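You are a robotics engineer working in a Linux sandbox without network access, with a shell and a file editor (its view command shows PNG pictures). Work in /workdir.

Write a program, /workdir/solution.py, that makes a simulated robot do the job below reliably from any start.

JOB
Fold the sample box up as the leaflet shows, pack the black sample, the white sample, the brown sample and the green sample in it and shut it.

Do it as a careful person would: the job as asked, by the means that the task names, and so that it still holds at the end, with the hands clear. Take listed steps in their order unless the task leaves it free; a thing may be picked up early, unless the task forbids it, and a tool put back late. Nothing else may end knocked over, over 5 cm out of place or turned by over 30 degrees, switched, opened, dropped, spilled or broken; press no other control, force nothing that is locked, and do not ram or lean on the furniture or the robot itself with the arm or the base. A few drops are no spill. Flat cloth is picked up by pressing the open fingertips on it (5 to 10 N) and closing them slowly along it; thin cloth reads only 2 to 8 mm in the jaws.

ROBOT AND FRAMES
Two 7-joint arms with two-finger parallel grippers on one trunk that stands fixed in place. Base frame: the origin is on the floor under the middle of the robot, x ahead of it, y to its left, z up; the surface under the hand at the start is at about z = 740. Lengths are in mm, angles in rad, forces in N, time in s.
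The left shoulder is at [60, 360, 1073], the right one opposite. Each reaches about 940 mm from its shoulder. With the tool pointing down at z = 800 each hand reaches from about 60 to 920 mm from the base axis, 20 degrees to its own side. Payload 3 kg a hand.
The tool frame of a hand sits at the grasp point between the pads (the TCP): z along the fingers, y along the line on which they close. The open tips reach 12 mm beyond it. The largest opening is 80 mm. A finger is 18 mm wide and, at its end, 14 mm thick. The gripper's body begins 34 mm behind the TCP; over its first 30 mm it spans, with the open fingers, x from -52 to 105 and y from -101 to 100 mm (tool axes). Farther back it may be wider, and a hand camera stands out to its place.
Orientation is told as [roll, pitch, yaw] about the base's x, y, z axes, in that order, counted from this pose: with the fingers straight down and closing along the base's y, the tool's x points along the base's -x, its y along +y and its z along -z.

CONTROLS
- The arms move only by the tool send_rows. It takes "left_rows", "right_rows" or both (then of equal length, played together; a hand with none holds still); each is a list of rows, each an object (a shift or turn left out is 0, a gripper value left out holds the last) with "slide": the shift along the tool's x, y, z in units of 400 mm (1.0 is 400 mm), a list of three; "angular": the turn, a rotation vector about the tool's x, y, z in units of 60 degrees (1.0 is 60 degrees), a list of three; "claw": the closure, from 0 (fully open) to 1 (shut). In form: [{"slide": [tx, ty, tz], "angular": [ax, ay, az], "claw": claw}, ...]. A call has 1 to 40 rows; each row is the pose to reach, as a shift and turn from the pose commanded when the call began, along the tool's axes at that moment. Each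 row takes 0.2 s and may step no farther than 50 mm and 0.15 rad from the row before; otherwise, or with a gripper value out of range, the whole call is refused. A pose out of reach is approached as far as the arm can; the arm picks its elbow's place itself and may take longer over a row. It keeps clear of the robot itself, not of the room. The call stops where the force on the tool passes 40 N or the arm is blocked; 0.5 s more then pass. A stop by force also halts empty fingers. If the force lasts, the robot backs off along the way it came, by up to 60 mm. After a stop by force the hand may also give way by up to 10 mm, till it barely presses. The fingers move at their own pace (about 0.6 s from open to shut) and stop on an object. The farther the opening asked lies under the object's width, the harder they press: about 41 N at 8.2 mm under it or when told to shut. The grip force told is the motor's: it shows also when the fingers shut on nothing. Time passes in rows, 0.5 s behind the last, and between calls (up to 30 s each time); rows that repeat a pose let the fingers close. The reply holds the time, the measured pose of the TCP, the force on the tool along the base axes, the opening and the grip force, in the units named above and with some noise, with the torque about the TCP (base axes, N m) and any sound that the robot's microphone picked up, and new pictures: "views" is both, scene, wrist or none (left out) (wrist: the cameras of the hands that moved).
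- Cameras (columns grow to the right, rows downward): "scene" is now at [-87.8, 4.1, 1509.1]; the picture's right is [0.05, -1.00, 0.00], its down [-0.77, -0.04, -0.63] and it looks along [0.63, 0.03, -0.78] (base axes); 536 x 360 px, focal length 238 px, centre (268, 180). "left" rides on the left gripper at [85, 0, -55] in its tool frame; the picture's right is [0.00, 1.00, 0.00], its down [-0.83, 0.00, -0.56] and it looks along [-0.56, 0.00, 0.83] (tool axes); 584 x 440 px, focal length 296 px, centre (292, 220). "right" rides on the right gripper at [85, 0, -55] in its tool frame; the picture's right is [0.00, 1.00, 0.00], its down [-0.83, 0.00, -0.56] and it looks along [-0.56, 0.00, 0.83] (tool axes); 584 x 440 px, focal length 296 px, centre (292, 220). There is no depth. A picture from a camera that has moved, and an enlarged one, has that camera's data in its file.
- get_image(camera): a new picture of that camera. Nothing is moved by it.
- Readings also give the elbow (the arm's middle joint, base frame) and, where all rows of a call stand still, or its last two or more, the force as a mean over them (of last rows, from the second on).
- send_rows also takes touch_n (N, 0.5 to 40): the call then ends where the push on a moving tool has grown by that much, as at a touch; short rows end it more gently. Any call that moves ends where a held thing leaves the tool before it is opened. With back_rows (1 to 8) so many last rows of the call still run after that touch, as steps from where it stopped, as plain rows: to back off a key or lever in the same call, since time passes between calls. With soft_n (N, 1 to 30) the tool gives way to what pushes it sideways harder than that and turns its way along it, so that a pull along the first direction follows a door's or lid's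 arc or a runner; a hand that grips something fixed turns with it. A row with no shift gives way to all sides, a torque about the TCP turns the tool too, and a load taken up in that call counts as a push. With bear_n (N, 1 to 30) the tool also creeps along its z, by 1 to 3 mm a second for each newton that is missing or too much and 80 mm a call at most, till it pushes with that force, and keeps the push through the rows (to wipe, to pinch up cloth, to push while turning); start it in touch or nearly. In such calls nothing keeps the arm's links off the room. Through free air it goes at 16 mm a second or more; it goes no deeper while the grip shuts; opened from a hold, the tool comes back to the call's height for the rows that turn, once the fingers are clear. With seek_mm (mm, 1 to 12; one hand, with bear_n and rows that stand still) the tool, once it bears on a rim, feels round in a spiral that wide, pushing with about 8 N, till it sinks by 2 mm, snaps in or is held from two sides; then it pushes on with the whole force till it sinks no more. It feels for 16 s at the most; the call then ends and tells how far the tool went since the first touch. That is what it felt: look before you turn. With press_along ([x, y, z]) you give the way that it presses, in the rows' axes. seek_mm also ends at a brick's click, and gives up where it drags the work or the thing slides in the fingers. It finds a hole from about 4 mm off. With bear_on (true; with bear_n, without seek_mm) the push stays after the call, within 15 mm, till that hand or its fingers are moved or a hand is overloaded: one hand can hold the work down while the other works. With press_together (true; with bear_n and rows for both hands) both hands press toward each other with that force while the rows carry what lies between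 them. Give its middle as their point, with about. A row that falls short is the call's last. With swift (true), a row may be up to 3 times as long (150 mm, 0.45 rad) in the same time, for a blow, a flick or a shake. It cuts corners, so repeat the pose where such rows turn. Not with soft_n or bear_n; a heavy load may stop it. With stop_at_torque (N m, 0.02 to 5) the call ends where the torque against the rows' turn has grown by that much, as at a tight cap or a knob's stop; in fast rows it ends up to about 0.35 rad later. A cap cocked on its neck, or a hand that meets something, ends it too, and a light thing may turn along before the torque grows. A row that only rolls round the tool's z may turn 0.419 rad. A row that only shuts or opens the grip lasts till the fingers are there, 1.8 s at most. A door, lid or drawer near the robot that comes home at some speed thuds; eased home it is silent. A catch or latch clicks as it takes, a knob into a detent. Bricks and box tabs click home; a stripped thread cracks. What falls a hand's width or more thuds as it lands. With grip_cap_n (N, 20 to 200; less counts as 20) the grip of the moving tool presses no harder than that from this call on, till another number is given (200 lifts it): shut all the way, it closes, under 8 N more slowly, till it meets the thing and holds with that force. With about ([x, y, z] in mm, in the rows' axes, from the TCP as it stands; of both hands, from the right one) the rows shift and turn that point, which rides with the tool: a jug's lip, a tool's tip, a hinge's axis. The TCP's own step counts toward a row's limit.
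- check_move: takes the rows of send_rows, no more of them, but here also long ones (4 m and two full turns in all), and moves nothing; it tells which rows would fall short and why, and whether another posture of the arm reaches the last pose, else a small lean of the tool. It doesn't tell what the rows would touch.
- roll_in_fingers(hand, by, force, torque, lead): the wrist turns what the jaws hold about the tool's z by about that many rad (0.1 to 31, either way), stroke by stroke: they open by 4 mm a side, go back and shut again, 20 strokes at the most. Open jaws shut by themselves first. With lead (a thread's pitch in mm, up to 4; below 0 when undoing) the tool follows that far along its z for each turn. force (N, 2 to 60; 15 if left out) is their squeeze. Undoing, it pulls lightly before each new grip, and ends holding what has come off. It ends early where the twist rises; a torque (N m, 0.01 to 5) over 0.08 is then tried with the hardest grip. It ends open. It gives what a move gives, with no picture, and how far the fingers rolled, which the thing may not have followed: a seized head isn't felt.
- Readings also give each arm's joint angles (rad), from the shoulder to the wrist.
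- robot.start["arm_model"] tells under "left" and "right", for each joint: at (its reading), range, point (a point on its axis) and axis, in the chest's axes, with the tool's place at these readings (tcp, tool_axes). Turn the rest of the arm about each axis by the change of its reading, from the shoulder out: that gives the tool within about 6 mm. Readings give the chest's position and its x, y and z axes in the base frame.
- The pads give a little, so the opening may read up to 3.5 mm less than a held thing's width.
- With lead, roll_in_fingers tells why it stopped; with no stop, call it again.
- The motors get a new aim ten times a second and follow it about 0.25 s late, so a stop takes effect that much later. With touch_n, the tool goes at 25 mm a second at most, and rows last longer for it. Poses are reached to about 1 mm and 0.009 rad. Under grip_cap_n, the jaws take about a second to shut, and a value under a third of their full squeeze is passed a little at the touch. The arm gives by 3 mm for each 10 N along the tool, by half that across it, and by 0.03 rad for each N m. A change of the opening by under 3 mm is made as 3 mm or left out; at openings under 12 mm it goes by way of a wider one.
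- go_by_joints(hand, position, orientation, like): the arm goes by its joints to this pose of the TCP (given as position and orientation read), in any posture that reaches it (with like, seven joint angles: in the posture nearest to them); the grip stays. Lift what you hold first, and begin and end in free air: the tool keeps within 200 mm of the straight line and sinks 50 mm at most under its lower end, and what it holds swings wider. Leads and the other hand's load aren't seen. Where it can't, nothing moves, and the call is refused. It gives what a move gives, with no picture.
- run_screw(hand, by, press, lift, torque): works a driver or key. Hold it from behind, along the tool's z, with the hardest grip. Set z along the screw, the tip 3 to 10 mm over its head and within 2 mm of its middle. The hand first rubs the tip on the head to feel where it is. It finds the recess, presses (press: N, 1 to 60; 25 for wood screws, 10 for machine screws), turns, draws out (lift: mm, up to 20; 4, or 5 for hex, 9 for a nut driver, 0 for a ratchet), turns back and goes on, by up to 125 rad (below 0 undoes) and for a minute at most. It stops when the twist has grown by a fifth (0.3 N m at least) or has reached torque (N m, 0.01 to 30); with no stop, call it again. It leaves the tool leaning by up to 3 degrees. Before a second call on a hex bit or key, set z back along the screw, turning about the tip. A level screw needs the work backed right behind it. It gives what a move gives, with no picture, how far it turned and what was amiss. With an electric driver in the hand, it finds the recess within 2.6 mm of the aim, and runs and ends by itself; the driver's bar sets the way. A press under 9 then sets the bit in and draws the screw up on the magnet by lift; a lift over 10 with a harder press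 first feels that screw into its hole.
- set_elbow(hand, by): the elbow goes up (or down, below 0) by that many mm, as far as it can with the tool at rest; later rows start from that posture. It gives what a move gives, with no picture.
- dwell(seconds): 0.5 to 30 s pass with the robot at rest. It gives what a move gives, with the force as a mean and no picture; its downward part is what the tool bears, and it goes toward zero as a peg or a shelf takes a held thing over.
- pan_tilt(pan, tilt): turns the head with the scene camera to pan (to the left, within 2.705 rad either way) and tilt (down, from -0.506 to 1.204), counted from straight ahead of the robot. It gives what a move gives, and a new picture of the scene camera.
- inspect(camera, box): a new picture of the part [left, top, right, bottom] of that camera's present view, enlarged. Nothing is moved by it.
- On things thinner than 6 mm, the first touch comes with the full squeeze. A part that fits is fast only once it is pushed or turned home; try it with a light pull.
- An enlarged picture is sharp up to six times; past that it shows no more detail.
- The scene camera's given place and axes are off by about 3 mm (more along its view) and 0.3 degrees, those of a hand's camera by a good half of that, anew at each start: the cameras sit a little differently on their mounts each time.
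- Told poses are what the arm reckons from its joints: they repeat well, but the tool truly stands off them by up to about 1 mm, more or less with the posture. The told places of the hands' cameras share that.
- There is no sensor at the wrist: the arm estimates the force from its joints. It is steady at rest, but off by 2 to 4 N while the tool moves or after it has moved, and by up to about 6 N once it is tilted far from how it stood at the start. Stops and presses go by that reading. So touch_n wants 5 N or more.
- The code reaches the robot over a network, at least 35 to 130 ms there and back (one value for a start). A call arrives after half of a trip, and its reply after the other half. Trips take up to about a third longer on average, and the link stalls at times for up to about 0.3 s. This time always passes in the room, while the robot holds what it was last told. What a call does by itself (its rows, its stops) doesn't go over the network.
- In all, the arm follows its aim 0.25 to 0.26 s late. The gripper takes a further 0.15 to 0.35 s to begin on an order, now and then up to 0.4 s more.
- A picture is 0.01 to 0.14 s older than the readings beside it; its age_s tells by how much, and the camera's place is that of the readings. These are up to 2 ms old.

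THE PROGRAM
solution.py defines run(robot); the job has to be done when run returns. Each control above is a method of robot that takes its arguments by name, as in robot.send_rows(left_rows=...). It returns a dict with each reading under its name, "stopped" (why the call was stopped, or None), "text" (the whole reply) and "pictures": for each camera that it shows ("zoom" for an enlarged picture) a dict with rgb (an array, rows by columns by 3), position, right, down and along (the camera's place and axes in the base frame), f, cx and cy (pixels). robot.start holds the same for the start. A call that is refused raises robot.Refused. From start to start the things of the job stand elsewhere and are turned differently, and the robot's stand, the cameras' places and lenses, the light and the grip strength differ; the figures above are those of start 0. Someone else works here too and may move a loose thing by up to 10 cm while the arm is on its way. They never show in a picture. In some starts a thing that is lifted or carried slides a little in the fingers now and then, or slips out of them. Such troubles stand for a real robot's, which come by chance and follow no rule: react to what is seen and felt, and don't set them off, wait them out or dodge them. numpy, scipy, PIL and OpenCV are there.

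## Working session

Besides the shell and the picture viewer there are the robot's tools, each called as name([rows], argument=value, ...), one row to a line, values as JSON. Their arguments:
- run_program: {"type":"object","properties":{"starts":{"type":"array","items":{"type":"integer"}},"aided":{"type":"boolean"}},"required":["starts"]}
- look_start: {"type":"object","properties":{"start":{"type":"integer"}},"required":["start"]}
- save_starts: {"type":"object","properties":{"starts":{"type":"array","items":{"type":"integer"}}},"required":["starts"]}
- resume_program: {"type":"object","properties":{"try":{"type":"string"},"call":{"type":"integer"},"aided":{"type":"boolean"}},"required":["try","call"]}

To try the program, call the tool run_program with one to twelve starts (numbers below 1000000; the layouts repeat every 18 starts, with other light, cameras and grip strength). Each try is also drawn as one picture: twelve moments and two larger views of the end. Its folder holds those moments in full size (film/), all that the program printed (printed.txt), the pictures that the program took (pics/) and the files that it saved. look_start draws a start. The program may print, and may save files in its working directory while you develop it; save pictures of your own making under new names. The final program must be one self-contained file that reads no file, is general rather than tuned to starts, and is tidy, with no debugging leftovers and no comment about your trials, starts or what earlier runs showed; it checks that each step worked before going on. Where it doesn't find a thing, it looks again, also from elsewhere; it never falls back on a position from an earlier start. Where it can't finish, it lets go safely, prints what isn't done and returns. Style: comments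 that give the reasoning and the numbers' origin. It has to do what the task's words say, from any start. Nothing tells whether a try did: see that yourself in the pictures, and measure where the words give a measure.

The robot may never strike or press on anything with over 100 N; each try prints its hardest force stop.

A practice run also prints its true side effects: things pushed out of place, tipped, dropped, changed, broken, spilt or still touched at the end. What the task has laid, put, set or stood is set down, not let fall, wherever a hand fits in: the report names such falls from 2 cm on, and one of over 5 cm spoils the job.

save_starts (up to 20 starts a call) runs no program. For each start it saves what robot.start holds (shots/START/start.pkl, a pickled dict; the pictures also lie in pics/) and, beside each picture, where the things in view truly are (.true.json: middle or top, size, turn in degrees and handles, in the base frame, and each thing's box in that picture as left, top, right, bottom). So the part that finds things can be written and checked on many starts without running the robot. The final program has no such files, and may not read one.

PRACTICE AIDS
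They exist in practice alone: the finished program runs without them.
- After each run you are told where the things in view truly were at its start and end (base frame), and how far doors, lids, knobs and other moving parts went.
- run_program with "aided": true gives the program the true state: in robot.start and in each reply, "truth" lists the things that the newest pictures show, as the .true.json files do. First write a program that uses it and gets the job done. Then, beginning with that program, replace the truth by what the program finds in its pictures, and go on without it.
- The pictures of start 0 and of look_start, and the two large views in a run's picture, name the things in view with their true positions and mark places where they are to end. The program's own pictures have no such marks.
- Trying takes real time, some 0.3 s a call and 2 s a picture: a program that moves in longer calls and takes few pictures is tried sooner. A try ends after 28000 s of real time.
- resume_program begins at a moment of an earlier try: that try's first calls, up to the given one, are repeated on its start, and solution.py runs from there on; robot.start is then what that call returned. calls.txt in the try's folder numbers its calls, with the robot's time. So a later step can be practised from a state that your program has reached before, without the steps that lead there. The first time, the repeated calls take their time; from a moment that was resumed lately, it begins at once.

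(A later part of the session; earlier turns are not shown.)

```bash
cd /workdir/fin; cat f3_vision.py
```

```text
# --------------------------------------------------------------------------- seeing

class View:
    """A picture and its camera.  `error` is how the camera truly sits on its mount (a shift and
    a rotation vector in its own axes); what the spheres in `limbs` may hide is left out."""

    def __init__(self, picture, camera, error, limbs):
        self.camera, self.error = camera, error
        self.position = vec(*picture["position"])
        self.axes = np.column_stack([picture[key] for key in ("right", "down", "along")])
        self.focal, self.centre = picture["f"], vec(picture["cx"], picture["cy"])
        smooth = cv2.GaussianBlur(np.asarray(picture["rgb"], np.float32), (0, 0), 0.7)
        self.size = vec(smooth.shape[1], smooth.shape[0])
        self.blue = np.ascontiguousarray(smooth[..., 2])
        self.logs = np.log(smooth + 6)
        self.logs[self.hidden(limbs)] = np.nan
        # White card is far bluer than wood, in sun and in shade alike.
        self.paleness = self.logs[..., 2] - self.logs[..., 0]

    def hidden(self, limbs):
        width, height = self.size.astype(int)
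        pixels = grid(np.arange(2, height, 4), np.arange(2, width, 4))[:, ::-1]
        sight = np.column_stack([(pixels - self.centre) / self.focal, np.ones(len(pixels))])
        sight /= np.linalg.norm(sight, axis=1, keepdims=True)
        centres = (limbs[:, :3] - self.position) @ self.axes
        tangents = (centres ** 2).sum(1) - limbs[:, 3] ** 2
        apart = tangents > 25 ** 2          # not the spheres about the camera itself
        hit = (sight @ centres[apart].T > np.sqrt(tangents[apart])).any(1)
        hit = hit.reshape(-1, len(range(2, width, 4))).astype(np.uint8)
        mask = cv2.resize(hit, (width, height), interpolation=cv2.INTER_NEAREST) > 0
        mask[:3] = mask[-3:] = mask[:, :3] = mask[:, -3:] = True
        return mask

    def eye(self):
        return self.position + self.axes @ self.error[:3]

    def project(self, points):
        axes = self.axes @ Rotation.from_rotvec(self.error[3:], degrees=True).as_matrix()
        own = (points - self.eye().astype(points.dtype)) @ axes.astype(points.dtype)
        return self.centre + self.focal * own[..., :2] / np.maximum(own[..., 2:], 1)

    def pixel_size(self, points):
        return np.maximum((points - self.position) @ self.axes[:, 2], 1) / self.focal

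    def read(self, image, points):
        """An image's values at these points of the room; NaN where they are not in sight."""
        column, row = np.moveaxis(np.clip(self.project(points), 0, self.size - 1), -1, 0).astype(int)
        return image[row, column]

    def shows(self, points):
        return np.isfinite(self.read(self.paleness, points))


def best_place(score, places):
    scores = in_parts(score, places)
    return places[np.argmax(scores)], float(scores.max())


def places_around(place, reach, step, swing, turn):
    return place + grid(span(reach, step), span(reach, step), span(swing, turn))


def outline_score(view, image, points, outward, width):
    """Scores places from 0 to 1 by how much higher the image is inside an outline than outside.
    The pairs of points lie at mixed distances up to `width`, which gives the score a peak."""
    apart = outward * width * np.resize((1, 0.4, 0.7, 0.2), len(points))[:, None]

    def score(places):
        inside, outside = (view.read(image, placed(points + s * apart, places)) for s in (-1, 1))
        return np.nan_to_num(np.clip(inside - outside, -0.3, 0.3)).mean(1) / 0.3
    return score


def find_outline(view, points, outward, places):
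    """The best of the coarse places for a white outline, sharpened on finer grids."""
    few = slice(None, None, max(1, len(points) // 60))
    place, _ = best_place(outline_score(view, view.paleness, points[few], outward[few], 24), places)
    for width, reach, step, swing, turn in ((14, 30, 6, 8, 2), (8, 8, 2, 2, 0.5)):
        place, score = best_place(outline_score(view, view.paleness, points, outward, width),
                                  places_around(place, reach, step, swing, turn))
    return Frame(*place), score


def draw_box(view, box, angles):
    """Where the view should show white card (1), as against table or the brown cut edges (0),
    at twice the picture's size."""
    canvas = np.zeros(2 * view.size[::-1].astype(int), np.uint8)
    motions, eye, layers = hinge_motions(angles), box.to_own(view.eye()), []
    for name, panel in PANELS.items():
        axes, shift = motions[name]
        own_eye = (eye - shift) @ axes
        shapes = [([(*a, 0), (*b, 0), (*b, CARD), (*a, CARD)], not cut)
                  for owner, a, b, out, cut in BORDERS
                  if owner == name and (own_eye[:2] - a) @ out > 0]
        if not 0 < own_eye[2] < CARD:
            shapes.append(([(*corner, CARD * (own_eye[2] > 0)) for corner in panel.outline], True))
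        middle = axes @ vec(*np.mean(panel.outline, 0), CARD / 2) + shift
        # Lying panels first, then standing ones from far to near, then those that lie on top.
        order = (int(middle[2] > 5) + int(middle[2] > 38), -np.linalg.norm(middle - eye))
        layers.append((order, [(np.array(shape) @ axes.T + shift, white) for shape, white in shapes]))
    for _, shapes in sorted(layers, key=lambda layer: layer[0]):
        for corners, white in shapes:
            corners = box.to_base(corners)
            if view.pixel_size(corners).min() * view.focal > 15:
                pixels = np.clip(2 * view.project(corners) - 0.5, -2e4, 2e4)
                cv2.fillPoly(canvas, [np.round(16 * pixels).astype(np.int32)], int(white), shift=4)
    return canvas


def expected_edges(view, box, angles, width=1.0):
    """The marks at which the picture should turn from white card to something darker within
    `width` pixels: their numbers, pixels, and the way in the picture that leads off the white."""
    points, ways = folded_marks(angles)
    points, ways = box.to_base(points), ways @ box.axes.T
    pixels = view.project(points)
    along = view.project(points + ways) - pixels
    length = np.linalg.norm(along, axis=1, keepdims=True)
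    normals = along[:, ::-1] * (1, -1) / np.maximum(length, 1e-6)
    canvas = draw_box(view, box, angles)

    def white(where):
        column, row = np.clip(2 * where, 0, 2 * view.size - 1).astype(int).T
        return canvas[row, column].astype(int)

    fall = white(pixels - width * normals) - white(pixels + width * normals)
    good = (fall != 0) & view.shows(points) & (length[:, 0] * view.pixel_size(points) > 0.3)
    return np.flatnonzero(good), pixels[good], (normals * fall[:, None])[good], points[good]


def find_edges(view, pixels, normals, reach):
    """How far along each normal (up to `reach` pixels) the blue falls steeply, and by what share.
    Wood has about half the blue of card, a cut edge less; creases and soft shadows stay under
    a tenth."""
    steps = np.arange(-math.ceil(reach.max()) - 2, math.ceil(reach.max()) + 2.1, 0.5)
    where = (pixels[:, None] + normals[:, None] * steps[:, None] - 0.5).astype(np.float32)
    blue = cv2.remap(view.blue, where[..., 0], where[..., 1], cv2.INTER_LINEAR,
                     borderMode=cv2.BORDER_REPLICATE)
    fall, steps = blue[:, :-4] - blue[:, 4:], steps[2:-2]
    share = (fall / (blue[:, :-4] + 10))[:, 1:-1]
    before, at, after = fall[:, :-2], fall[:, 1:-1], fall[:, 2:]
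    offset = steps[1:-1] + 0.25 * (after - before) / np.maximum(2 * at - before - after, 1e-3)
    peak = (at >= before) & (at > after) & (np.abs(offset) <= reach[:, None])
    share = np.where(peak, share, 0)
    best = np.argmax(np.minimum(share, 0.25) * (1 - 0.5 * np.abs(offset) / reach[:, None]), 1)
    rows = np.arange(len(best))
    return offset[rows, best], share[rows, best]


def edge_votes(views, box, angles, panels=PANELS):
    """How many expected edge marks of these panels the pictures bear out, and of how many."""
    found = expected = 0
    for view in views:
        marks, pixels, normals, points = expected_edges(view, box, angles)
        own = np.isin(MARK_PANELS[marks], list(panels))
        if own.any():
            reach = np.maximum(2 / view.pixel_size(points[own]), 1.2)
            found += (find_edges(view, pixels[own], normals[own], reach)[1] > 0.12).sum()
            expected += own.sum()
    return found, expected


def fit_box(views, box, angles, loose=(), cameras=(), reaches=(10, 6, 4, 2.5, 2.5)):
    """Pull the model's edges onto those in the pictures (Gauss-Newton).  The box's place and the
    angles of the `loose` panels may change, and the mounting errors of `cameras` do in place.
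    Returns the place, the angles, and the share of the expected edges that was found."""
    errors = [next(view.error for view in views if view.camera == name) for name in cameras]
    start = np.concatenate([box.place, [angles[name] for name in loose], *errors])
    # What may be believed beforehand: the cameras' figures are those of the robot's data sheet.
    spread = np.concatenate([[50, 50, 20], [8] * len(loose)] + [
        [3, 3, 5, 0.3, 0.3, 0.3] if name == "scene" else [2, 2, 3, 0.2, 0.2, 0.2] for name in cameras])
    belief = np.concatenate([start[:3 + len(loose)], np.zeros(6 * len(cameras))])

    def unpack(values):
        for error, part in zip(errors, values[3 + len(loose):].reshape(-1, 6)):
            error[:] = part
        return Frame(*values[:3]), {**angles, **dict(zip(loose, values[3:]))}

    def misses(values, matches):
        frame, folds = unpack(values)
        points = frame.to_base(folded_marks(folds)[0])
        return np.concatenate([((view.project(points[marks]) - goals) * normals).sum(1) * size
                               for view, marks, goals, normals, size in matches])

    values = start.copy()
    for reach in reaches:
        matches = []
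        for view in views:
            marks, pixels, normals, points = expected_edges(view, *unpack(values))
            if len(marks):
                size = view.pixel_size(points)
                offset, share = find_edges(view, pixels, normals, np.maximum(reach / size, 1.5))
                seen = share > 0.12
                matches.append((view, marks[seen], (pixels + normals * offset[:, None])[seen],
                                normals[seen], size[seen]))
        if sum(len(match[1]) for match in matches) < 20:
            break
        miss = misses(values, matches)
        slopes = np.column_stack([(misses(values + nudge, matches) - miss) / 0.01
                                  for nudge in 0.01 * np.eye(len(values))])
        change = np.zeros(len(values))
        for _ in range(4):
            # Neighbouring marks err alike, so each counts as if it were good to 2 mm only.
            weights = 1 / (1 + ((miss + slopes @ change) / (reach / 3)) ** 2) / 2 ** 2
            change = np.linalg.solve(slopes.T * weights @ slopes + np.diag(spread ** -2.0),
                                     (belief - values) / spread ** 2 - slopes.T * weights @ miss)
        values += change
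    box, angles = unpack(values)
    found, expected = edge_votes(views, box, angles)
    return box, angles, found / max(expected, 40)


def scan_angle(views, box, angles, name, panels):
    """The angle of a panel at which the edges of these panels best explain the pictures."""
    candidates = np.arange(0, 126, 3.0)
    votes = [edge_votes(views, box, {**angles, name: angle}, panels) for angle in candidates]
    scores = np.array([found - 0.5 * expected for found, expected in votes])
    return float(candidates[np.argmax(np.convolve(scores, (1, 2, 1), "same"))])


def search_box(view, guess, angles, places):
    """Search these places for the outline that the box would show against the table at `guess`."""
    marks, pixels, normals, points = expected_edges(view, guess, angles,
                                                    12 / view.pixel_size(guess.origin))
    outward = np.cross(folded_marks(angles)[1][marks] @ guess.axes.T, UP)
    outward *= np.sign(((view.project(points + outward) - pixels) * normals).sum(1))[:, None]
    keep = (np.isin(marks, expected_edges(view, guess, angles)[0])
            & (np.linalg.norm(outward, axis=1) > 0.7))
    return find_outline(view, guess.to_own(points[keep]), outward[keep] @ guess.axes, places)[0]


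def find_leaflet(view, places):
    """The leaflet by the borders of its page and the ends of its foot."""
    width, depth, height = LEAFLET
    across, front = vec(width / 2, 0, 0), vec(0, -depth / 2, 0)
    up = vec(0, sin(LEAFLET_LEAN), cos(LEAFLET_LEAN))
    page, foot = up * height / up[2], vec(0, depth, 0)
    border = [(front + t * across, -up) for t in np.linspace(-0.99, 0.99, 60)]
    border += [(front + page + t * across, up) for t in np.linspace(-0.99, 0.99, 30)]
    border += [(front + t * way + s * across, vec(s, 0, 0))
               for way in (page, foot) for s in SIDES for t in np.linspace(0.02, 0.98, 25)]
    return find_outline(view, *(np.array(column) for column in zip(*border)), places)


def find_table_edge(view, inside):
    """The table's front edge as a frame whose x leads inward.  Coming from `inside`, it is the
    first line at which the brightness falls by a fifth: the top's front face is in shade."""
    depths, along = np.arange(inside, 100, -4.0), span(350, 10)
    falls = {}
    for yaw in span(8, 1):
        light = view.read(view.logs[..., 0], Frame(0, 100, yaw).to_base(grid(depths, along, [0])))
        light = light.reshape(len(depths), -1)
        falls[yaw] = np.median(np.nan_to_num(light[:-3] - light[3:]), 1)
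    edges = [(fall[i:i + 3].max(), depths[i + 3], yaw) for yaw, fall in falls.items()
             for i in np.flatnonzero(fall > 0.22)[:1]]
    if not edges:
        raise Trouble("the table's edge is not to be seen")
    _, depth, yaw = max(edge for edge in edges if edge[1] > max(other[1] for other in edges) - 20)
    return Frame(*Frame(0, 100, yaw).to_base((depth, 0, 0))[:2], yaw)


def colour_maps(view, wood):
    """How much each pixel looks like each sample, from 0 to 1.  Colours count relative to the
    table's wood, which takes out the light's and the camera's cast; each ramp lies between the
    sample's own value and that of the board, the wood or the card."""
    red, green, blue = np.moveaxis(view.logs - wood, -1, 0)

    def ramp(value, none, full):
        return np.clip((value - none) / (full - none), 0, 1)

    greenish = ramp(green - red, 0.2, 0.36)
    neutral = ramp(blue - green, 0.08, 0.2) * (1 - greenish)
    return {"black": neutral * ramp(green, -0.15, -0.55), "white": neutral * ramp(green, -0.7, -0.3),
            "brown": ramp(red - blue, 0.06, 0.22) * ramp(green, 0, -0.3), "green": greenish}


def top_points(height):
    return grid(span(27, 13.5), span(14, 14), [height + SAMPLE[2]])


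def find_board(view, maps, colours, places):
    """The board by the row of samples that lies on it."""
    slots = {colour: top_points(BOARD[2])[::2] + (0, (COLOURS.index(colour) - 1.5) * SAMPLE_PITCH, 0)
             for colour in colours}

    def score(candidates):
        return sum(np.nan_to_num(view.read(maps[colour], placed(points, candidates))).mean(1)
                   for colour, points in slots.items()) / len(slots)

    place, _ = best_place(score, places)
    place, best = best_place(score, places_around(place, 16, 4, 8, 2))
    return Frame(*place), best


def find_sample(view, likeness, height, places):
    """A sample that lies flat at this height: first as a patch of its colour, then by its outline.
    Returns its frame and a score from 0 to 1."""
    around = grid(span(56, 14), span(44, 22), [height + SAMPLE[2] / 2])
    around = around[(np.abs(around[:, :2]) > SAMPLE[:2] / 2 + 18).any(1)]

    def patch(candidates):
        inside, outside = (np.nan_to_num(view.read(likeness, placed(points, candidates))).mean(1)
                           for points in (top_points(height), around))
        return inside - outside

    def outline(place, with_faces):
        for width, reach, step, swing, turn in ((14, 20, 4, 45, 9), (8, 6, 2, 8, 2), (4, 2, 0.5, 3, 1)):
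            eye, border = Frame(*place).to_own(view.eye()), []
            for out in (vec(1, 0, 0), vec(-1, 0, 0), vec(0, 1, 0), vec(0, -1, 0)):
                z = height + SAMPLE[2] * (not with_faces or eye @ out < 30)
                border += [((out / 2 + t * np.cross(UP, out)) * SAMPLE + z * UP, out)
                           for t in np.linspace(-0.45, 0.45, 24)]
            points, outward = (np.array(column) for column in zip(*border))
            place, score = best_place(outline_score(view, 0.3 * likeness, points, outward, width),
                                      places_around(place, reach, step, swing, turn))
        return Frame(*place, height), score

    # The shaded faces toward the camera may or may not pass for the colour, and the patch alone
    # does not tell length from width.
    place, _ = best_place(patch, places)
    return max((outline(place + (0, 0, turn), with_faces)
                for turn in (0, 90) for with_faces in (False, True)), key=lambda found: found[1])
```

```bash
cd /workdir/fin; cat f4_plan.py f5_poses.py
```

```text
# --------------------------------------------------------------------------- room to work

# One way to do a step of the job.  `hands` holds the poses that each hand passes, in the box's
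# frame; `rests` are points that need the table under them; `bends` are the panels that it moves;
# `yaws` are the turns of the box (at -90 its lid points away from the robot) between which the
# arms keep out of each other's way; `then` is a later step that must have room at the same place.
Step = namedtuple("Step", "name work hands rests bends yaws then",
                  defaults=((), (), (-120, -60), None))
ANY_YAW = (-400, 400)
FLOOR_CORNERS = [(u, v, 0) for u, v in PANELS["floor"].outline]
# With its lid lying open, the empty box balances about 50 behind the middle of its floor.
FOOTING = [(u, v, 0) for u in (-70, 70) for v in (-25, 110)]
ENOUGH, AMPLE = 10.0, 25.0      # room that covers the errors of sight; room beyond which none cares
SLIP = 5.0                      # how far the box creeps while a crease is bent


def outside_by(over):
    """Distance from a body, given how far points lie outside each of its three pairs of faces."""
    return np.linalg.norm(np.maximum(over, 0), axis=-1) + np.minimum(over.max(-1), 0)


class Surroundings:
    """What stands about the box, and how much room that leaves at other places of the box.
    All methods take an array of places (x, y, yaw) and give the least margin, in mm, of each."""

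    def __init__(self):
        self.edge = self.leaflet = self.board = None
        self.samples = {}
        self.awkward = []

    def strike_off(self, step, box):
        """The arms cannot do this step with the box there, so only if nothing else is left."""
        self.awkward.append((step.name, list(step.hands), box.place))

    def gap(self, spheres, places, bare_board=False):
        centres = placed(spheres, places)
        u, v, z = np.moveaxis(self.leaflet.to_own(centres), -1, 0)
        before_page = (-LEAFLET[1] / 2 - v) * cos(LEAFLET_LEAN) + z * sin(LEAFLET_LEAN)
        gaps = outside_by(np.stack([np.abs(u) - LEAFLET[0] / 2, z - LEAFLET[2],
                                    np.maximum(before_page, v - LEAFLET[1] / 2)], -1))
        least = (gaps - spheres[:, 3]).min(1)
        low = spheres[:, 2] - spheres[:, 3] < BOARD[2] + SAMPLE[2] + AMPLE
        samples = [] if bare_board else [(one, SAMPLE) for one in self.samples.values()]
        for frame, size in [(self.board, BOARD)] + samples:
            if low.any():
                own = frame.to_own(centres[:, low])
                own[..., :2] = np.abs(own[..., :2])
                over = own - size * (0.5, 0.5, 1)
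                over[..., 2] *= np.where(over[..., 2] > 0, 2, 1)    # heights are known better
                least = np.minimum(least, (outside_by(over) - spheres[low, 3]).min(1))
        return least

    def on_table(self, points, places):
        return self.edge.to_own(placed(points, places))[..., 0].min(1)

    def room_for_blank(self, angles, places):
        marks = folded_marks(angles)[0][MARKS[:, 2] > 0][::4]
        gap = self.gap(np.column_stack([marks, np.zeros(len(marks))]), places)
        # Panels may hang over the table's edge, but not as far as the robot's stand.
        return np.min([gap, self.on_table(FOOTING, places),
                       placed(marks, places)[..., 0].min(1) - 170], 0)

    def room_for(self, step, places):
        turn = wrap(places[:, 2], -90)
        least = 2 * np.minimum(turn - step.yaws[0], step.yaws[1] - turn) + ENOUGH
        for name, hands, place in self.awkward:
            if (name, hands) == (step.name, list(step.hands)):
                apart = np.hypot(np.hypot(*(places - place).T[:2]), 3 * wrap(turn - place[2]))
                least = np.minimum(least, apart / 2 - SLIP)
        if step.rests:
            least = np.minimum(least, self.on_table(step.rests, places))
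        for side, poses in step.hands.items():
            # By the arm's model the wrist, 210 behind the TCP, stays 280 to 795 from the shoulder;
            # it also keeps ahead of the trunk, and turns 160 either way from its middle.
            wrists = placed([pose.point - 210 * pose.axes[:, 2] for pose in poses], places)
            reach = np.linalg.norm(wrists - shoulder(side), axis=-1)
            yaw = wrap(hand_yaw(side, poses[0].axes) + places[:, 2], 70 * side)
            spheres = np.vstack([hand_spheres(pose) for pose in poses])
            least = np.min([least, 780 - reach.max(1), reach.min(1) - 295, wrists[..., 0].min(1) - 185,
                            160 - np.abs(yaw - 70 * side),
                            self.gap(spheres, places, bare_board=step.name == "lid")], 0)
        return np.minimum(least, self.room_for(step.then, places)) if step.then else least

    def room_for_any(self, choices, places):
        return np.max([self.room_for(step, places) for step in choices], 0)

    def worth(self, steps, places):
        """100 for each step in a row that has room at a place, plus the least room among them."""
        room = np.minimum(self.room_for_any(steps[0], places), AMPLE)
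        served = np.zeros(len(places))
        still = np.flatnonzero(room >= ENOUGH + SLIP)
        for choices in steps[1:]:
            if len(still):
                further = np.minimum(room[still], self.room_for_any(choices, places[still]))
                still, further = still[further >= ENOUGH + SLIP], further[further >= ENOUGH + SLIP]
                room[still] = further
                served[still] += 1
        return 100 * served + room

    def plan_slide(self, box, angles, steps, pinches):
        """The pinch, and the places through which it slides the box, that best serve the coming
        steps: Dijkstra's search on a grid of places.  None if no better place can be reached."""
        start = vec(*box.place[:2], wrap(box.yaw, -90))
        limits = ((330, 700), (-100, 400), (-126, -54))
        ranges = [here + step * np.arange(min((low - here) // step, 0), max((high - here) // step, 0) + 1)
                  for here, step, (low, high) in zip(start, (10, 10, 6), limits)]
        places = grid(*ranges)
        first = np.argmin(np.linalg.norm(places - start, axis=1))
        blank = in_parts(lambda part: self.room_for_blank(angles, part), places)
        free = np.flatnonzero(blank >= min(blank[first], SLIP))
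        places, blank, first = places[free], blank[free], np.searchsorted(free, first)
        worth = in_parts(lambda part: self.worth(steps, part), places) + np.minimum(blank - ENOUGH, 0)
        # Six degrees of turn count like 10 mm; neighbours are at most a cell's diagonal apart.
        cells = places / (10, 10, 6)
        a, b = cKDTree(cells).query_pairs(1.8, output_type="ndarray").T
        best, plan = worth[first] + 1, None
        for pinch in pinches:
            room = np.minimum(blank, in_parts(lambda part: self.room_for(pinch, part), places))
            toll = 1 + (np.maximum(AMPLE - room, 0) / 10) ** 2
            usable = np.minimum(room[a], room[b]) >= min(room[first], SLIP)
            lengths = np.linalg.norm(cells[a] - cells[b], axis=1) * (toll[a] + toll[b]) / 2
            graph = csr_matrix((lengths[usable], (a[usable], b[usable])), (len(places),) * 2)
            far, before = dijkstra(graph, directed=False, indices=first, return_predecessors=True)
            gain = worth - 0.15 * far - 2 * np.maximum(far - 60, 0)
            if gain.max() > best:
                way = [np.argmax(gain)]
                while way[-1] != first:
                    way.append(before[way[-1]])
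                way = np.pad(places[way[::-1]], ((1, 1), (0, 0)), "edge")
                best, plan = gain.max() + 5, (pinch, uniform_filter1d(way, 3, axis=0, mode="nearest"))
        return plan


# --------------------------------------------------------------------------- poses on the box

# A fingertip is 14 thick and 18 wide and ends 12 beyond the TCP.
TIP, FINGER, HALF_WIDTH = 12.0, 14.0, 9.0
HOVER = 90.0        # a TCP at this height passes well over the walls (44) and the samples (32)


def raised(pose, height=HOVER):
    return pose._replace(point=vec(*pose.point[:2], max(pose.point[2], height)))


def pin_pose(u, v, camera_side):
    """Shut fingertips just above the card, to hold it down with their flat ends."""
    return Pose(vec(u, v, TIP + 8), tool_axes(camera_side), 0)


class Rim:
    """Poses of a hand that works at the free edge of a panel of this length.  They are given by
    the fingertip's lower corner on the hinge's side: how far out from the hinge, and how high."""

    def __init__(self, hinge, out, length, camera_side, gap=0):
        self.hinge, self.out, self.length = vec(*hinge, 0), vec(*out, 0), length
        self.axes, self.gap = tool_axes(camera_side), gap

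    def at(self, reach, height):
        return Pose(self.hinge + self.out * (reach + FINGER + self.gap / 2) + UP * (height + TIP),
                    self.axes, self.gap)

    def of(self, point):
        offset = point - self.hinge
        return offset @ self.out - FINGER - self.gap / 2, offset[2] - TIP

    def on_back(self, angle):
        """The corner on the panel's outer face, 9 from its edge, with the panel at this angle."""
        return self.at(*((self.length - 9) * ray(angle) + CARD / 2 * (ray(angle - 90) + (0, 1))))

    def extremes(self):
        return [self.at(self.length + 9, 1), self.at(self.length - 20, 1), self.on_back(150)]


def ear_pose(side, end, angle):
    """The finger behind an ear of a standing side (end 1: at the back), bent to this angle.  Past
    a quarter turn the finger's other corner takes over, nearer the hinge."""
    radius, corner = np.interp(angle, (70, 110), (42, 28)), np.interp(angle, (70, 110), (1, -1))
    u, v = vec(102.5, 78) + radius * ray(angle + 90) + CARD / 2 * ray(angle) + (HALF_WIDTH * corner, FINGER)
    return Pose(vec(side * u, end * v, 38), tool_axes((side, 0, 0)), 0)


def wall_pose(rim, where, lean, offset, gap):
    """The open hand at the front wall, leaning toward the robot.  The point of the fingertips'
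    plane that lies `offset` behind their middle is at `where` (out from the hinge, up)."""
    fingers, outward = -ray(90 - lean), ray(-lean)
    reach, height = vec(*where) - TIP * fingers + offset * outward
    return Pose(rim.hinge + reach * rim.out + height * UP,
                tool_axes(rim.axes[:, 0], fingers[0] * rim.out + fingers[1] * UP), gap)


def wall_end(wall, rest, along):
    """A point on the inner wall's outer face, with the front wall at the angle `wall` and the two
    creases of the wall's top bent by `rest` together; the first of them takes 5/6 of that."""
    return (vec(0, CARD / 2) + 43 * ray(wall) + 7 * ray(wall + rest * 5 / 6)
            + along * ray(wall + rest) + CARD / 2 * ray(wall + rest - 90))


def lid_point(wall, lid, along, inward):
    """(v, z) of a point of the lid, with the back wall and the lid at these angles."""
    return (vec(81.5, CARD / 2) + 42.5 * ray(wall)
            + along * ray(wall + lid) + inward * ray(wall + lid + 90))


def wing_pose(side, wall, lid, u):
    """One corner of a fingertip on a wing, half way up it.  The hand leans outward more and more,
    so that at the end it keeps off the side wall's edge."""
    lean = np.interp(wall + lid, (0, 90), (8, 25))
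    axes = turned(UP, 12 * side) @ tool_axes((side, 0, 0), (-side * sin(lean), 0, -cos(lean)))
    corner = vec(-HALF_WIDTH, -side * FINGER, TIP)
    return Pose(vec(side * u, *lid_point(wall, lid, 118, 19)) - axes @ corner, axes, 0)


def aside_pose(side):
    """Clear of the half shut lid; the right hand also makes room for the left."""
    return wing_pose(side, 87, 60, 125)._replace(point=vec(side * 180 + 40, 0, 170))


def lid_top_pose(lid):
    """The left fingertip on the nearly shut lid, close to the flap."""
    v, z = lid_point(90, lid, 135, -CARD / 2)
    return Pose(vec(-55, v + FINGER, z + TIP), tool_axes((-1, 0, 0)), 0)


LID_VIEW = Pose(vec(-140, -30, 130), tool_axes((-1, 0, 0)), 0)


def flap_push_pose(v, z):
    """The right fingertip in front of the flap, leaning back to keep the hand off the lid."""
    axes = tool_axes((1, 0, 0), (0, sin(25), -cos(25)))
    return Pose(vec(65, v, z) - TIP * axes[:, 2] - FINGER * vec(0, cos(25), sin(25)), axes, 0)


# Two rows of two, with room for a finger before the front row and between the rows.  Each sample
# is held a little off its middle, so that in the back row the far finger passes between the ears.
SLOTS = dict(zip(COLOURS, ((-41, -20), (41, -20), (-41, 48), (41, 48))))
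OFF_MIDDLE = 5.0
GRIP_HEIGHT = 14.5      # of the TCP over a sample's foot: the tips stay 2.5 above what it lies on
CARRY = 44 + 12 + GRIP_HEIGHT       # a sample travels low, 12 over the walls


def grip_pose(colour, sample, gap):
    """The hand across a sample, in the base frame."""
    axes = pointing_down(wrap(sample.yaw, 90, 180))
    aside = OFF_MIDDLE * np.sign(SLOTS[colour][0]) * axes[:, 0]
    return Pose(sample.origin + GRIP_HEIGHT * UP - aside, axes, gap)


def slot_pose(colour, height):
    u, v = SLOTS[colour]
    return Pose(vec(u - OFF_MIDDLE * np.sign(u), v, height), tool_axes((1, 0, 0)))
```

```bash
cd /workdir/fin; sed -n 1,420p f6_job.py
```

```text
# --------------------------------------------------------------------------- the job

ALL_STEPS = ("left side", "right side", "right ears", "left ears", "front wall", "flap",
             "right wing", "left wing", *(f"{colour} sample" for colour in COLOURS), "lid")


class Eyes:
    """Takes the pictures and keeps track of the box and of what stands about it."""

    def __init__(self, robot, arms):
        self.robot, self.arms = robot, arms
        self.errors = {camera: np.zeros(6) for camera in ("scene", "left", "right")}
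        self.head = self.wood = self.box = None
        self.angles = dict.fromkeys(PANELS, 0.0)
        self.around = Surroundings()

    def as_view(self, reply, key, camera):
        return View(reply["pictures"][key], camera, self.errors[camera], limb_spheres(self.arms))

    def turn_head(self, pan, tilt):
        self.head = self.as_view(self.robot.pan_tilt(pan=pan, tilt=tilt), "scene", "scene")

    def from_hand(self, side):
        return self.as_view(self.robot.get_image(camera=NAME[side]), NAME[side], NAME[side])

    def zoom(self, points):
        pixels = np.clip(self.head.project(np.asarray(points, float)), 0, self.head.size)
        part = [*pixels.min(0).tolist(), *pixels.max(0).tolist()]
        if min(part[2] - part[0], part[3] - part[1]) < 10:
            raise Trouble("what is looked for lies outside the head camera's view")
        return self.as_view(self.robot.inspect(camera="scene", box=part), "zoom", "scene")

    def overview(self):
        corners = grid((190, 1000), (-450, 750), [TABLE])
        return self.zoom(np.vstack([corners, (900, 300, TABLE + LEAFLET[2])]))

    def box_views(self, box, hands):
        marks = folded_marks(self.angles)[0][::10]
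        near = marks[:, None] + grid((-30, 30), (-30, 30), (0, 30))
        return [self.zoom(box.to_base(near.reshape(-1, 3)))] + [self.from_hand(s) for s in hands]

    def look(self, hands=(), scan=(), loose=(), within=(0, 140, 400)):
        """Find the box near its last place, else farther about.  The panels in `scan` are sought
        at every angle, those in `loose` near their last."""
        for reach in within:
            box, angles = self.box, dict(self.angles)
            if reach:
                box = search_box(self.overview(), box, angles,
                                 places_around(box.place, reach, 14, reach / 3, 6))
            views = self.box_views(box, hands)
            box = fit_box(views, box, angles, reaches=(10, 6, 4))[0]
            for name in scan:
                family = [name, *(child for child in children(name) if child not in scan)]
                angles[name] = scan_angle(views, box, angles, name, family)
            box, angles, share = fit_box(views, box, angles, [*scan, *loose], reaches=(5, 3, 2.5, 2.5))
            if share > 0.62:
                self.box, self.angles = box, angles
                return views
        raise Trouble("the box is not to be seen in the shape that it should have")

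    def find_blank(self):
        view = self.overview()
        anywhere = grid(np.arange(260, 860, 16), np.arange(-400, 600, 16), np.arange(-180, 180, 6))
        self.box = search_box(view, Frame(520, 100, -90), self.angles, anywhere)
        self.look()
        self.around.edge = find_table_edge(view, self.box.origin[0] - 60)
        table = self.around.edge.to_base(grid(np.arange(30, 550, 10), span(500, 10), [0]))
        self.wood = np.nanmedian(view.read(view.logs, table), 0)

    def look_around(self, colours):
        """Find the leaflet, the board and those samples that are not yet packed."""
        view, around = self.overview(), self.around
        places = (places_around(around.leaflet.place, 130, 13, 20, 5) if around.leaflet else
                  grid(np.arange(450, 1100, 16), np.arange(-600, 900, 16), span(45, 5) - 90))
        leaflet, score = find_leaflet(view, places)
        if score > 0.15:
            around.leaflet = leaflet
        maps = colour_maps(view, self.wood)
        if len(colours) > 2:
            places = (places_around(around.board.place, 130, 13, 32, 8) if around.board else
                      grid(np.arange(280, 920, 16), np.arange(-600, 600, 16), np.arange(-180, 180, 8)))
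            board, score = find_board(view, maps, colours, places)
            if score > 0.55:
                around.board = board
        if not around.leaflet or not around.board:
            raise Trouble("the leaflet or the sample board is not to be seen")
        around.samples = {}
        close = colours and self.zoom(around.board.to_base(grid((-90, 90), (-190, 190), [20])))
        for colour in colours:
            slot = around.board.to_base((0, (COLOURS.index(colour) - 1.5) * SAMPLE_PITCH, 0))
            sample = self.sample_in(close, colour, Frame(*slot[:2], around.board.yaw), 20)
            if not sample:
                rough = self.sample_in(view, colour, Frame(600, 0, 0), 500, least=0)
                sample = rough and self.close_look_at(colour, rough)
            if sample:
                around.samples[colour] = sample

    def sample_in(self, view, colour, near, reach, least=0.5):
        """The sample within this reach, on the board, the card or the table; None if not seen."""
        likeness = colour_maps(view, self.wood)[colour]
        places = places_around(near.place, reach, 10, 60, 60)
        middles = np.column_stack([places[:, :2], np.full(len(places), TABLE)])
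        on_board = (np.abs(self.around.board.to_own(middles)[:, :2]) < BOARD[:2] / 2).all(1)
        on_card = (np.abs(self.box.to_own(middles)[:, :2] - (0, 98)) < (100, 180)).all(1)
        on_table = (self.around.edge.to_own(middles)[:, 0] > 10) & ~on_board & ~on_card
        found = [find_sample(view, likeness, height, places[there]) for height, there in
                 ((BOARD[2], on_board), (CARD, on_card), (0, on_table)) if there.any()]
        sample, score = max(found, key=lambda one: one[1], default=(None, 0))
        return sample if score > least else None

    def close_look_at(self, colour, near):
        view = self.zoom(near.to_base(grid((-110, 110), (-110, 110), [10])))
        return self.sample_in(view, colour, near, 30)


class Job:
    # Parked hands leave the table in view of the head, and the elbows stand out so that the
    # wrists can pass each other.  The posture is the same for both (mirrored) arms.
    PARK = {side: Pose(vec(400, -560 * side, TABLE + 190), pointing_down(60 * side), 0)
            for side in SIDES}
    POSTURE = (-2.46, 0.63, 1.85, 2.67, -0.83, 0.87, -0.98)

    def __init__(self, robot):
        self.robot, self.arms = robot, Arms(robot)
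        self.eyes = Eyes(robot, self.arms)
        self.finished = set()
        self.elbows = {}
        self.busy_with = None

    # ----------------------------------------------------------------- moving about the box

    def go(self, side, poses, **options):
        return self.go_both({side: poses}, **options)

    def go_both(self, ways, **options):
        return self.arms.move({side: [self.eyes.box.pose(pose) for pose in way]
                               for side, way in ways.items()}, **options)

    def go_freely(self, side, poses, step=5, newtons=12, **options):
        if self.go(side, poses, step=step, touch_n=newtons, **options):
            raise Trouble(f"the {NAME[side]} hand met something on its way")

    def where(self, side):
        return self.eyes.box.to_own(self.arms.pose(side).point)

    def lag(self, side):
        return self.arms.lag(side) @ self.eyes.box.axes

    def way_out(self, side, pose):
        """From the parking place to a pose.  The hand swings round its arm's base, which keeps it
        off the robot's body, and then goes outward; it swings farther first if that takes it past
        the leaflet with more room."""
        base, park = shoulder(side), self.PARK[side]
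        radius, start = polar(park.point - base)
        yaws = hand_yaw(side, park.axes), hand_yaw(side, pose.axes)
        ways = []
        for extra in (0, 8, 16, 24):
            end = polar(pose.point - base)[1] + side * extra
            way = [Pose(vec(*base[:2] + radius * ray(start + share * (end - start)),
                            park.point[2] + share / 2 * (pose.point[2] - park.point[2])),
                        pointing_down(np.interp(share, (0, 1), yaws)), pose.gap)
                   for share in (1 / 3, 2 / 3, 1)]
            leg = [hand_spheres(pose._replace(point=point - TABLE * UP))
                   for point in np.linspace(way[-1].point, pose.point, 12)]
            room = self.eyes.around.gap(np.vstack(leg), np.zeros((1, 3)))[0]
            ways.append((min(room, AMPLE) - extra / 8, way + [pose]))
        return max(ways, key=lambda one: one[0])[1]

    def ways_out(self, poses):
        """The ways of both hands.  The one that has to reach farther goes ahead."""
        order = sorted(poses, key=lambda side: -polar(poses[side].point - shoulder(side))[0])
        ways = {side: [self.PARK[side]] * late + self.way_out(side, poses[side])
                for late, side in enumerate(order)}
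        return in_step(ways)

    def lift(self, side, height=HOVER):
        point, axes, _ = self.arms.aim[side]
        if point[2] < TABLE + height - 5:
            self.arms.move({side: [Pose(vec(*point[:2], TABLE + height), axes)]}, step=20)

    def park(self):
        self.arms.ease_off()
        try:
            self.withdraw(SIDES)
        except Trouble:
            # One arm may be in the other's way: whichever can leave goes first.
            for side in SIDES:
                with contextlib.suppress(Trouble):
                    self.withdraw([side])
            self.withdraw(SIDES)

    def withdraw(self, sides):
        out = [side for side in sides
               if np.linalg.norm(self.arms.aim[side].point - self.PARK[side].point) > 20]
        for side in out:
            self.lift(side)
        if out:
            ways = self.ways_out({side: self.arms.aim[side] for side in out})
            self.arms.move({side: way[-2::-1] + [self.PARK[side]] for side, way in ways.items()})
        # The elbows wander with every round trip.
        for side in out:
            if np.linalg.norm(self.arms.reading(side, "elbow") - self.elbows[side]) > 35:
                self.take_posture(side)

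    def take_posture(self, side):
        """The robot finds no way to this posture from some poses, so others are tried too."""
        for x, y, z, yaw in ((400, 560, 190, 60), (450, 480, 300, 30), (380, 420, 330, 80), (0,) * 4):
            try:
                self.arms.by_joints(side, self.PARK[side].point, 60 * side, self.POSTURE)
                break
            except self.robot.Refused:
                if not x:
                    raise
                self.arms.move({side: [Pose(vec(x, -side * y, TABLE + z), pointing_down(side * yaw))]})
        self.elbows[side] = self.arms.reading(side, "elbow")

    def come(self, poses):
        """Bring the hands from parking to above these poses, and see that the box is still there."""
        box = self.eyes.box
        self.arms.move(self.ways_out({side: box.pose(raised(pose)) for side, pose in poses.items()}))
        self.eyes.look(hands=poses)
        if self.eyes.box.distance(box) > 10:
            raise Trouble("the box has been moved")

    def lower(self, side, pose):
        """Go over a pose and down to it, feeling the way from the walls' height on."""
        self.lift(side, 70)
        self.go(side, [raised(pose, 70), raised(pose, 62)], step=30)
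        self.go_freely(side, [pose])

    def pin(self, side, pose):
        """Hold the card down, hard enough that it does not slide while a crease is bent."""
        self.lower(side, pose)
        # The arm may stand 3 mm off what it was told, and pressing has to begin in touch.
        idle, depth = self.arms.force(side)[2], self.where(side)[2] - (TIP + CARD - 2)
        for _ in range(4):
            self.go(side, [pose._replace(point=pose.point - depth * UP)], step=1.2)
            if self.arms.force(side)[2] - idle > 4:
                return self.arms.bear(side, 28)
            depth += 1.5
        raise Trouble("the card was not felt under the fingers")

    # ----------------------------------------------------------------- getting ready

    def get_ready(self):
        self.arms.move({side: [Pose(vec(440, -340 * side, TABLE + 280), pointing_down(60 * side), 0)]
                        for side in SIDES})
        for side in SIDES:
            self.take_posture(side)
        for pan, tilt in ((0.15, 0.87), (0.3, 0.8), (-0.1, 0.95)):
            self.eyes.turn_head(pan, tilt)
            try:
                self.eyes.find_blank()
                self.eyes.look_around(COLOURS)
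                break
            except Trouble as trouble:
                print("Looking again:", trouble)
        else:
            raise Trouble("the things of the job were not found")
        for _ in range(3):
            if self.calibrate():
                return
        raise Trouble("the cameras do not agree on where the box is")

    def calibrate(self):
        """Each hand looks at the flat blank twice, turned far in between.  The error of its
        camera's mount turns along while the blank does not, which tells the two apart; the head
        camera is then matched to the blank."""
        eyes = self.eyes
        box, views = eyes.box, []
        for side in SIDES:
            for yaw in (-10 * side, 130 * side):
                pose = self.viewpoint(side, yaw)
                self.arms.move({side: self.way_out(side, pose) if yaw * side < 0 else [pose]}, hold=2)
                views.append(eyes.from_hand(side))
            self.park()
        views += eyes.look()
        if eyes.box.distance(box) > 3:
            eyes.look_around(COLOURS)
            return False
        eyes.box, _, share = fit_box(views, eyes.box, eyes.angles, cameras=list(eyes.errors),
                                     reaches=(12, 8, 5, 3, 2.5, 2.5))
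        return share > 0.7

    def viewpoint(self, side, yaw):
        """Over the floor, as low as the leaflet lets the hand turn there."""
        middle = self.eyes.box.origin
        turning = grid(middle[:1], middle[1:2], np.arange(0, 360, 20))
        for height in (140, 200, 260, 310):
            spheres = hand_spheres(Pose(height * UP, FINGERS_DOWN))
            if self.eyes.around.gap(spheres, turning).min() > 2 * AMPLE:
                break
        return Pose(middle + height * UP, pointing_down(yaw), 0)

    # ----------------------------------------------------------------- the order of work

    def steps_left(self):
        """For each step that is still to do, the ways to do it, the preferred one first."""
        flat = [side for side in SIDES if f"{NAME[side]} side" not in self.finished]
        sides = [self.side_step(side, side, v) for v in (-15, -45, 20) for side in flat]
        if len(flat) == 2:
            # The flat blank offers no hold, so one side must go up however the blank is turned,
            # by the hand that is nearer to it.
            nearer = -1 if sin(self.eyes.box.yaw) > 0 else 1
            sides = [self.side_step(side, nearer * side, v)._replace(yaws=ANY_YAW)
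                     for v in (-15, -45, 20) for side in flat]
        steps = [sides, [self.ears_step(RIGHT)], [self.ears_step(LEFT)],
                 [self.front_step(RIGHT), self.front_step(LEFT)],
                 [self.flap_step(RIGHT), self.flap_step(LEFT)],
                 [self.wing_step(RIGHT)], [self.wing_step(LEFT)],
                 [self.pack_step(colour) for colour in self.unpacked()[:1]], [self.shut_step()]]
        return [choices for choices in steps if choices and choices[0].name not in self.finished]

    def unpacked(self):
        return [colour for colour in COLOURS if f"{colour} sample" not in self.finished]

    def do(self):
        failures = Counter()
        while self.steps_left():
            name = self.steps_left()[0][0].name
            try:
                self.park()
                # A step that broke off has left its panels at some angle.
                self.eyes.look(scan=self.busy_with.bends if self.busy_with else ())
                self.eyes.look_around(self.unpacked())
                self.busy_with = self.make_room()
                self.busy_with.work()
                self.finished.add(self.busy_with.name)
                self.busy_with = None
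            except (Trouble, self.robot.Refused) as trouble:
                failures[name] += 1
                print(f"Trouble with the {name}: {trouble}")
                if failures[name] > 4:
                    raise Trouble(f"the {name} failed five times") from trouble
                if isinstance(trouble, OutOfReach) and self.busy_with:
                    self.eyes.around.strike_off(self.busy_with, self.eyes.box)
                self.let_go()
        self.park()

    def let_go(self):
        """Free the hands after a step that broke off."""
        with contextlib.suppress(Trouble):
            self.arms.ease_off()
        for side in SIDES:
            with contextlib.suppress(Trouble):
                if self.holds_sample(side):
                    self.set_down(side, self.arms.aim[side], TABLE + GRIP_HEIGHT - 3, 62)
                elif 1 < self.arms.opening(side) < 25:
                    self.arms.move({side: [self.arms.aim[side]._replace(gap=30)]}, hold=2)

    # ----------------------------------------------------------------- sliding the box

    def make_room(self):
        """Slide the box until the next step has room, and return that step."""
        eyes = self.eyes
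        for wanted in (ENOUGH, ENOUGH, ENOUGH - SLIP, 0, -np.inf):
            steps = self.steps_left()
            if len(self.unpacked()) < len(COLOURS):
                wanted = min(wanted, -SLIP)
            step = self.vet(steps[0], eyes.box)
            if self.room_at(step, eyes.box) >= wanted or not self.slide(steps):
                break
            self.park()
            eyes.look(loose=self.standing_sides())
        if self.room_at(step, eyes.box) < -ENOUGH:
            raise Trouble("there is no room for the hands")
        return step

    def room_at(self, step, box):
        return self.eyes.around.room_for(step, box.place[None])[0]

    def vet(self, choices, box):
        """The best way to do a step with the box there."""
        while True:
            step = max(choices, key=lambda one: min(self.room_at(one, box), AMPLE))
            if self.room_at(step, box) < 1 - SLIP or all(self.arms_manage(part, box)
                                                         for part in (step, step.then) if part):
                return step
            self.eyes.around.strike_off(step, box)

    def arms_manage(self, step, box):
        """Ask the robot if the parked arms can do a step there, even with each 4 mm closer."""
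        hands = {side: [box.pose(pose) for pose in poses] for side, poses in step.hands.items()}
        if len(hands) == 2:
            across = (hands[RIGHT][-1].point - hands[LEFT][-1].point) * (1, 1, 0)
            across *= 4 / np.linalg.norm(across)
            hands = {side: [pose._replace(point=pose.point - side * across) for pose in poses]
                     for side, poses in hands.items()}
        ways = self.ways_out({side: raised(poses[0], TABLE + HOVER) for side, poses in hands.items()})
        return self.arms.can_follow(in_step({side: ways[side] + hands[side] for side in hands}))

    def standing_sides(self):
        return [f"{NAME[side]} side" for side in SIDES if self.eyes.angles[f"{NAME[side]} side"] > 60]

    def slide(self, steps):
        """Pinch a standing side and slide the box to a better place, if there is one."""
        eyes, pinches = self.eyes, []
        for own, side, v in itertools.product((1, -1), SIDES, (10, -35)):
            wall = f"{NAME[side]} side"
            if wall in self.standing_sides():
                u = 101.3 + 30 * math.tan(math.radians(90 - eyes.angles[wall]))
                grip = Pose(vec(side * u, v, 32), tool_axes((0, -1, 0)), 30)
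                pinches.append(Step(wall, None, {own * side: [grip]}, yaws=ANY_YAW))
        pinches = [pinch for pinch in pinches if self.room_at(pinch, eyes.box) > SLIP]
        for _ in range(5):
            plan = pinches and eyes.around.plan_slide(eyes.box, eyes.angles, steps, pinches)
            if not plan:
                return False
            (pinch, way), struck = plan, len(eyes.around.awkward)
            self.vet(steps[0], Frame(*way[-1]))
            if len(eyes.around.awkward) == struck:
                break
        self.busy_with = pinch
        (hand, (grip,)), = pinch.hands.items()
        self.drag(hand, grip, way)
        return True

    def drag(self, hand, grip, way):
```

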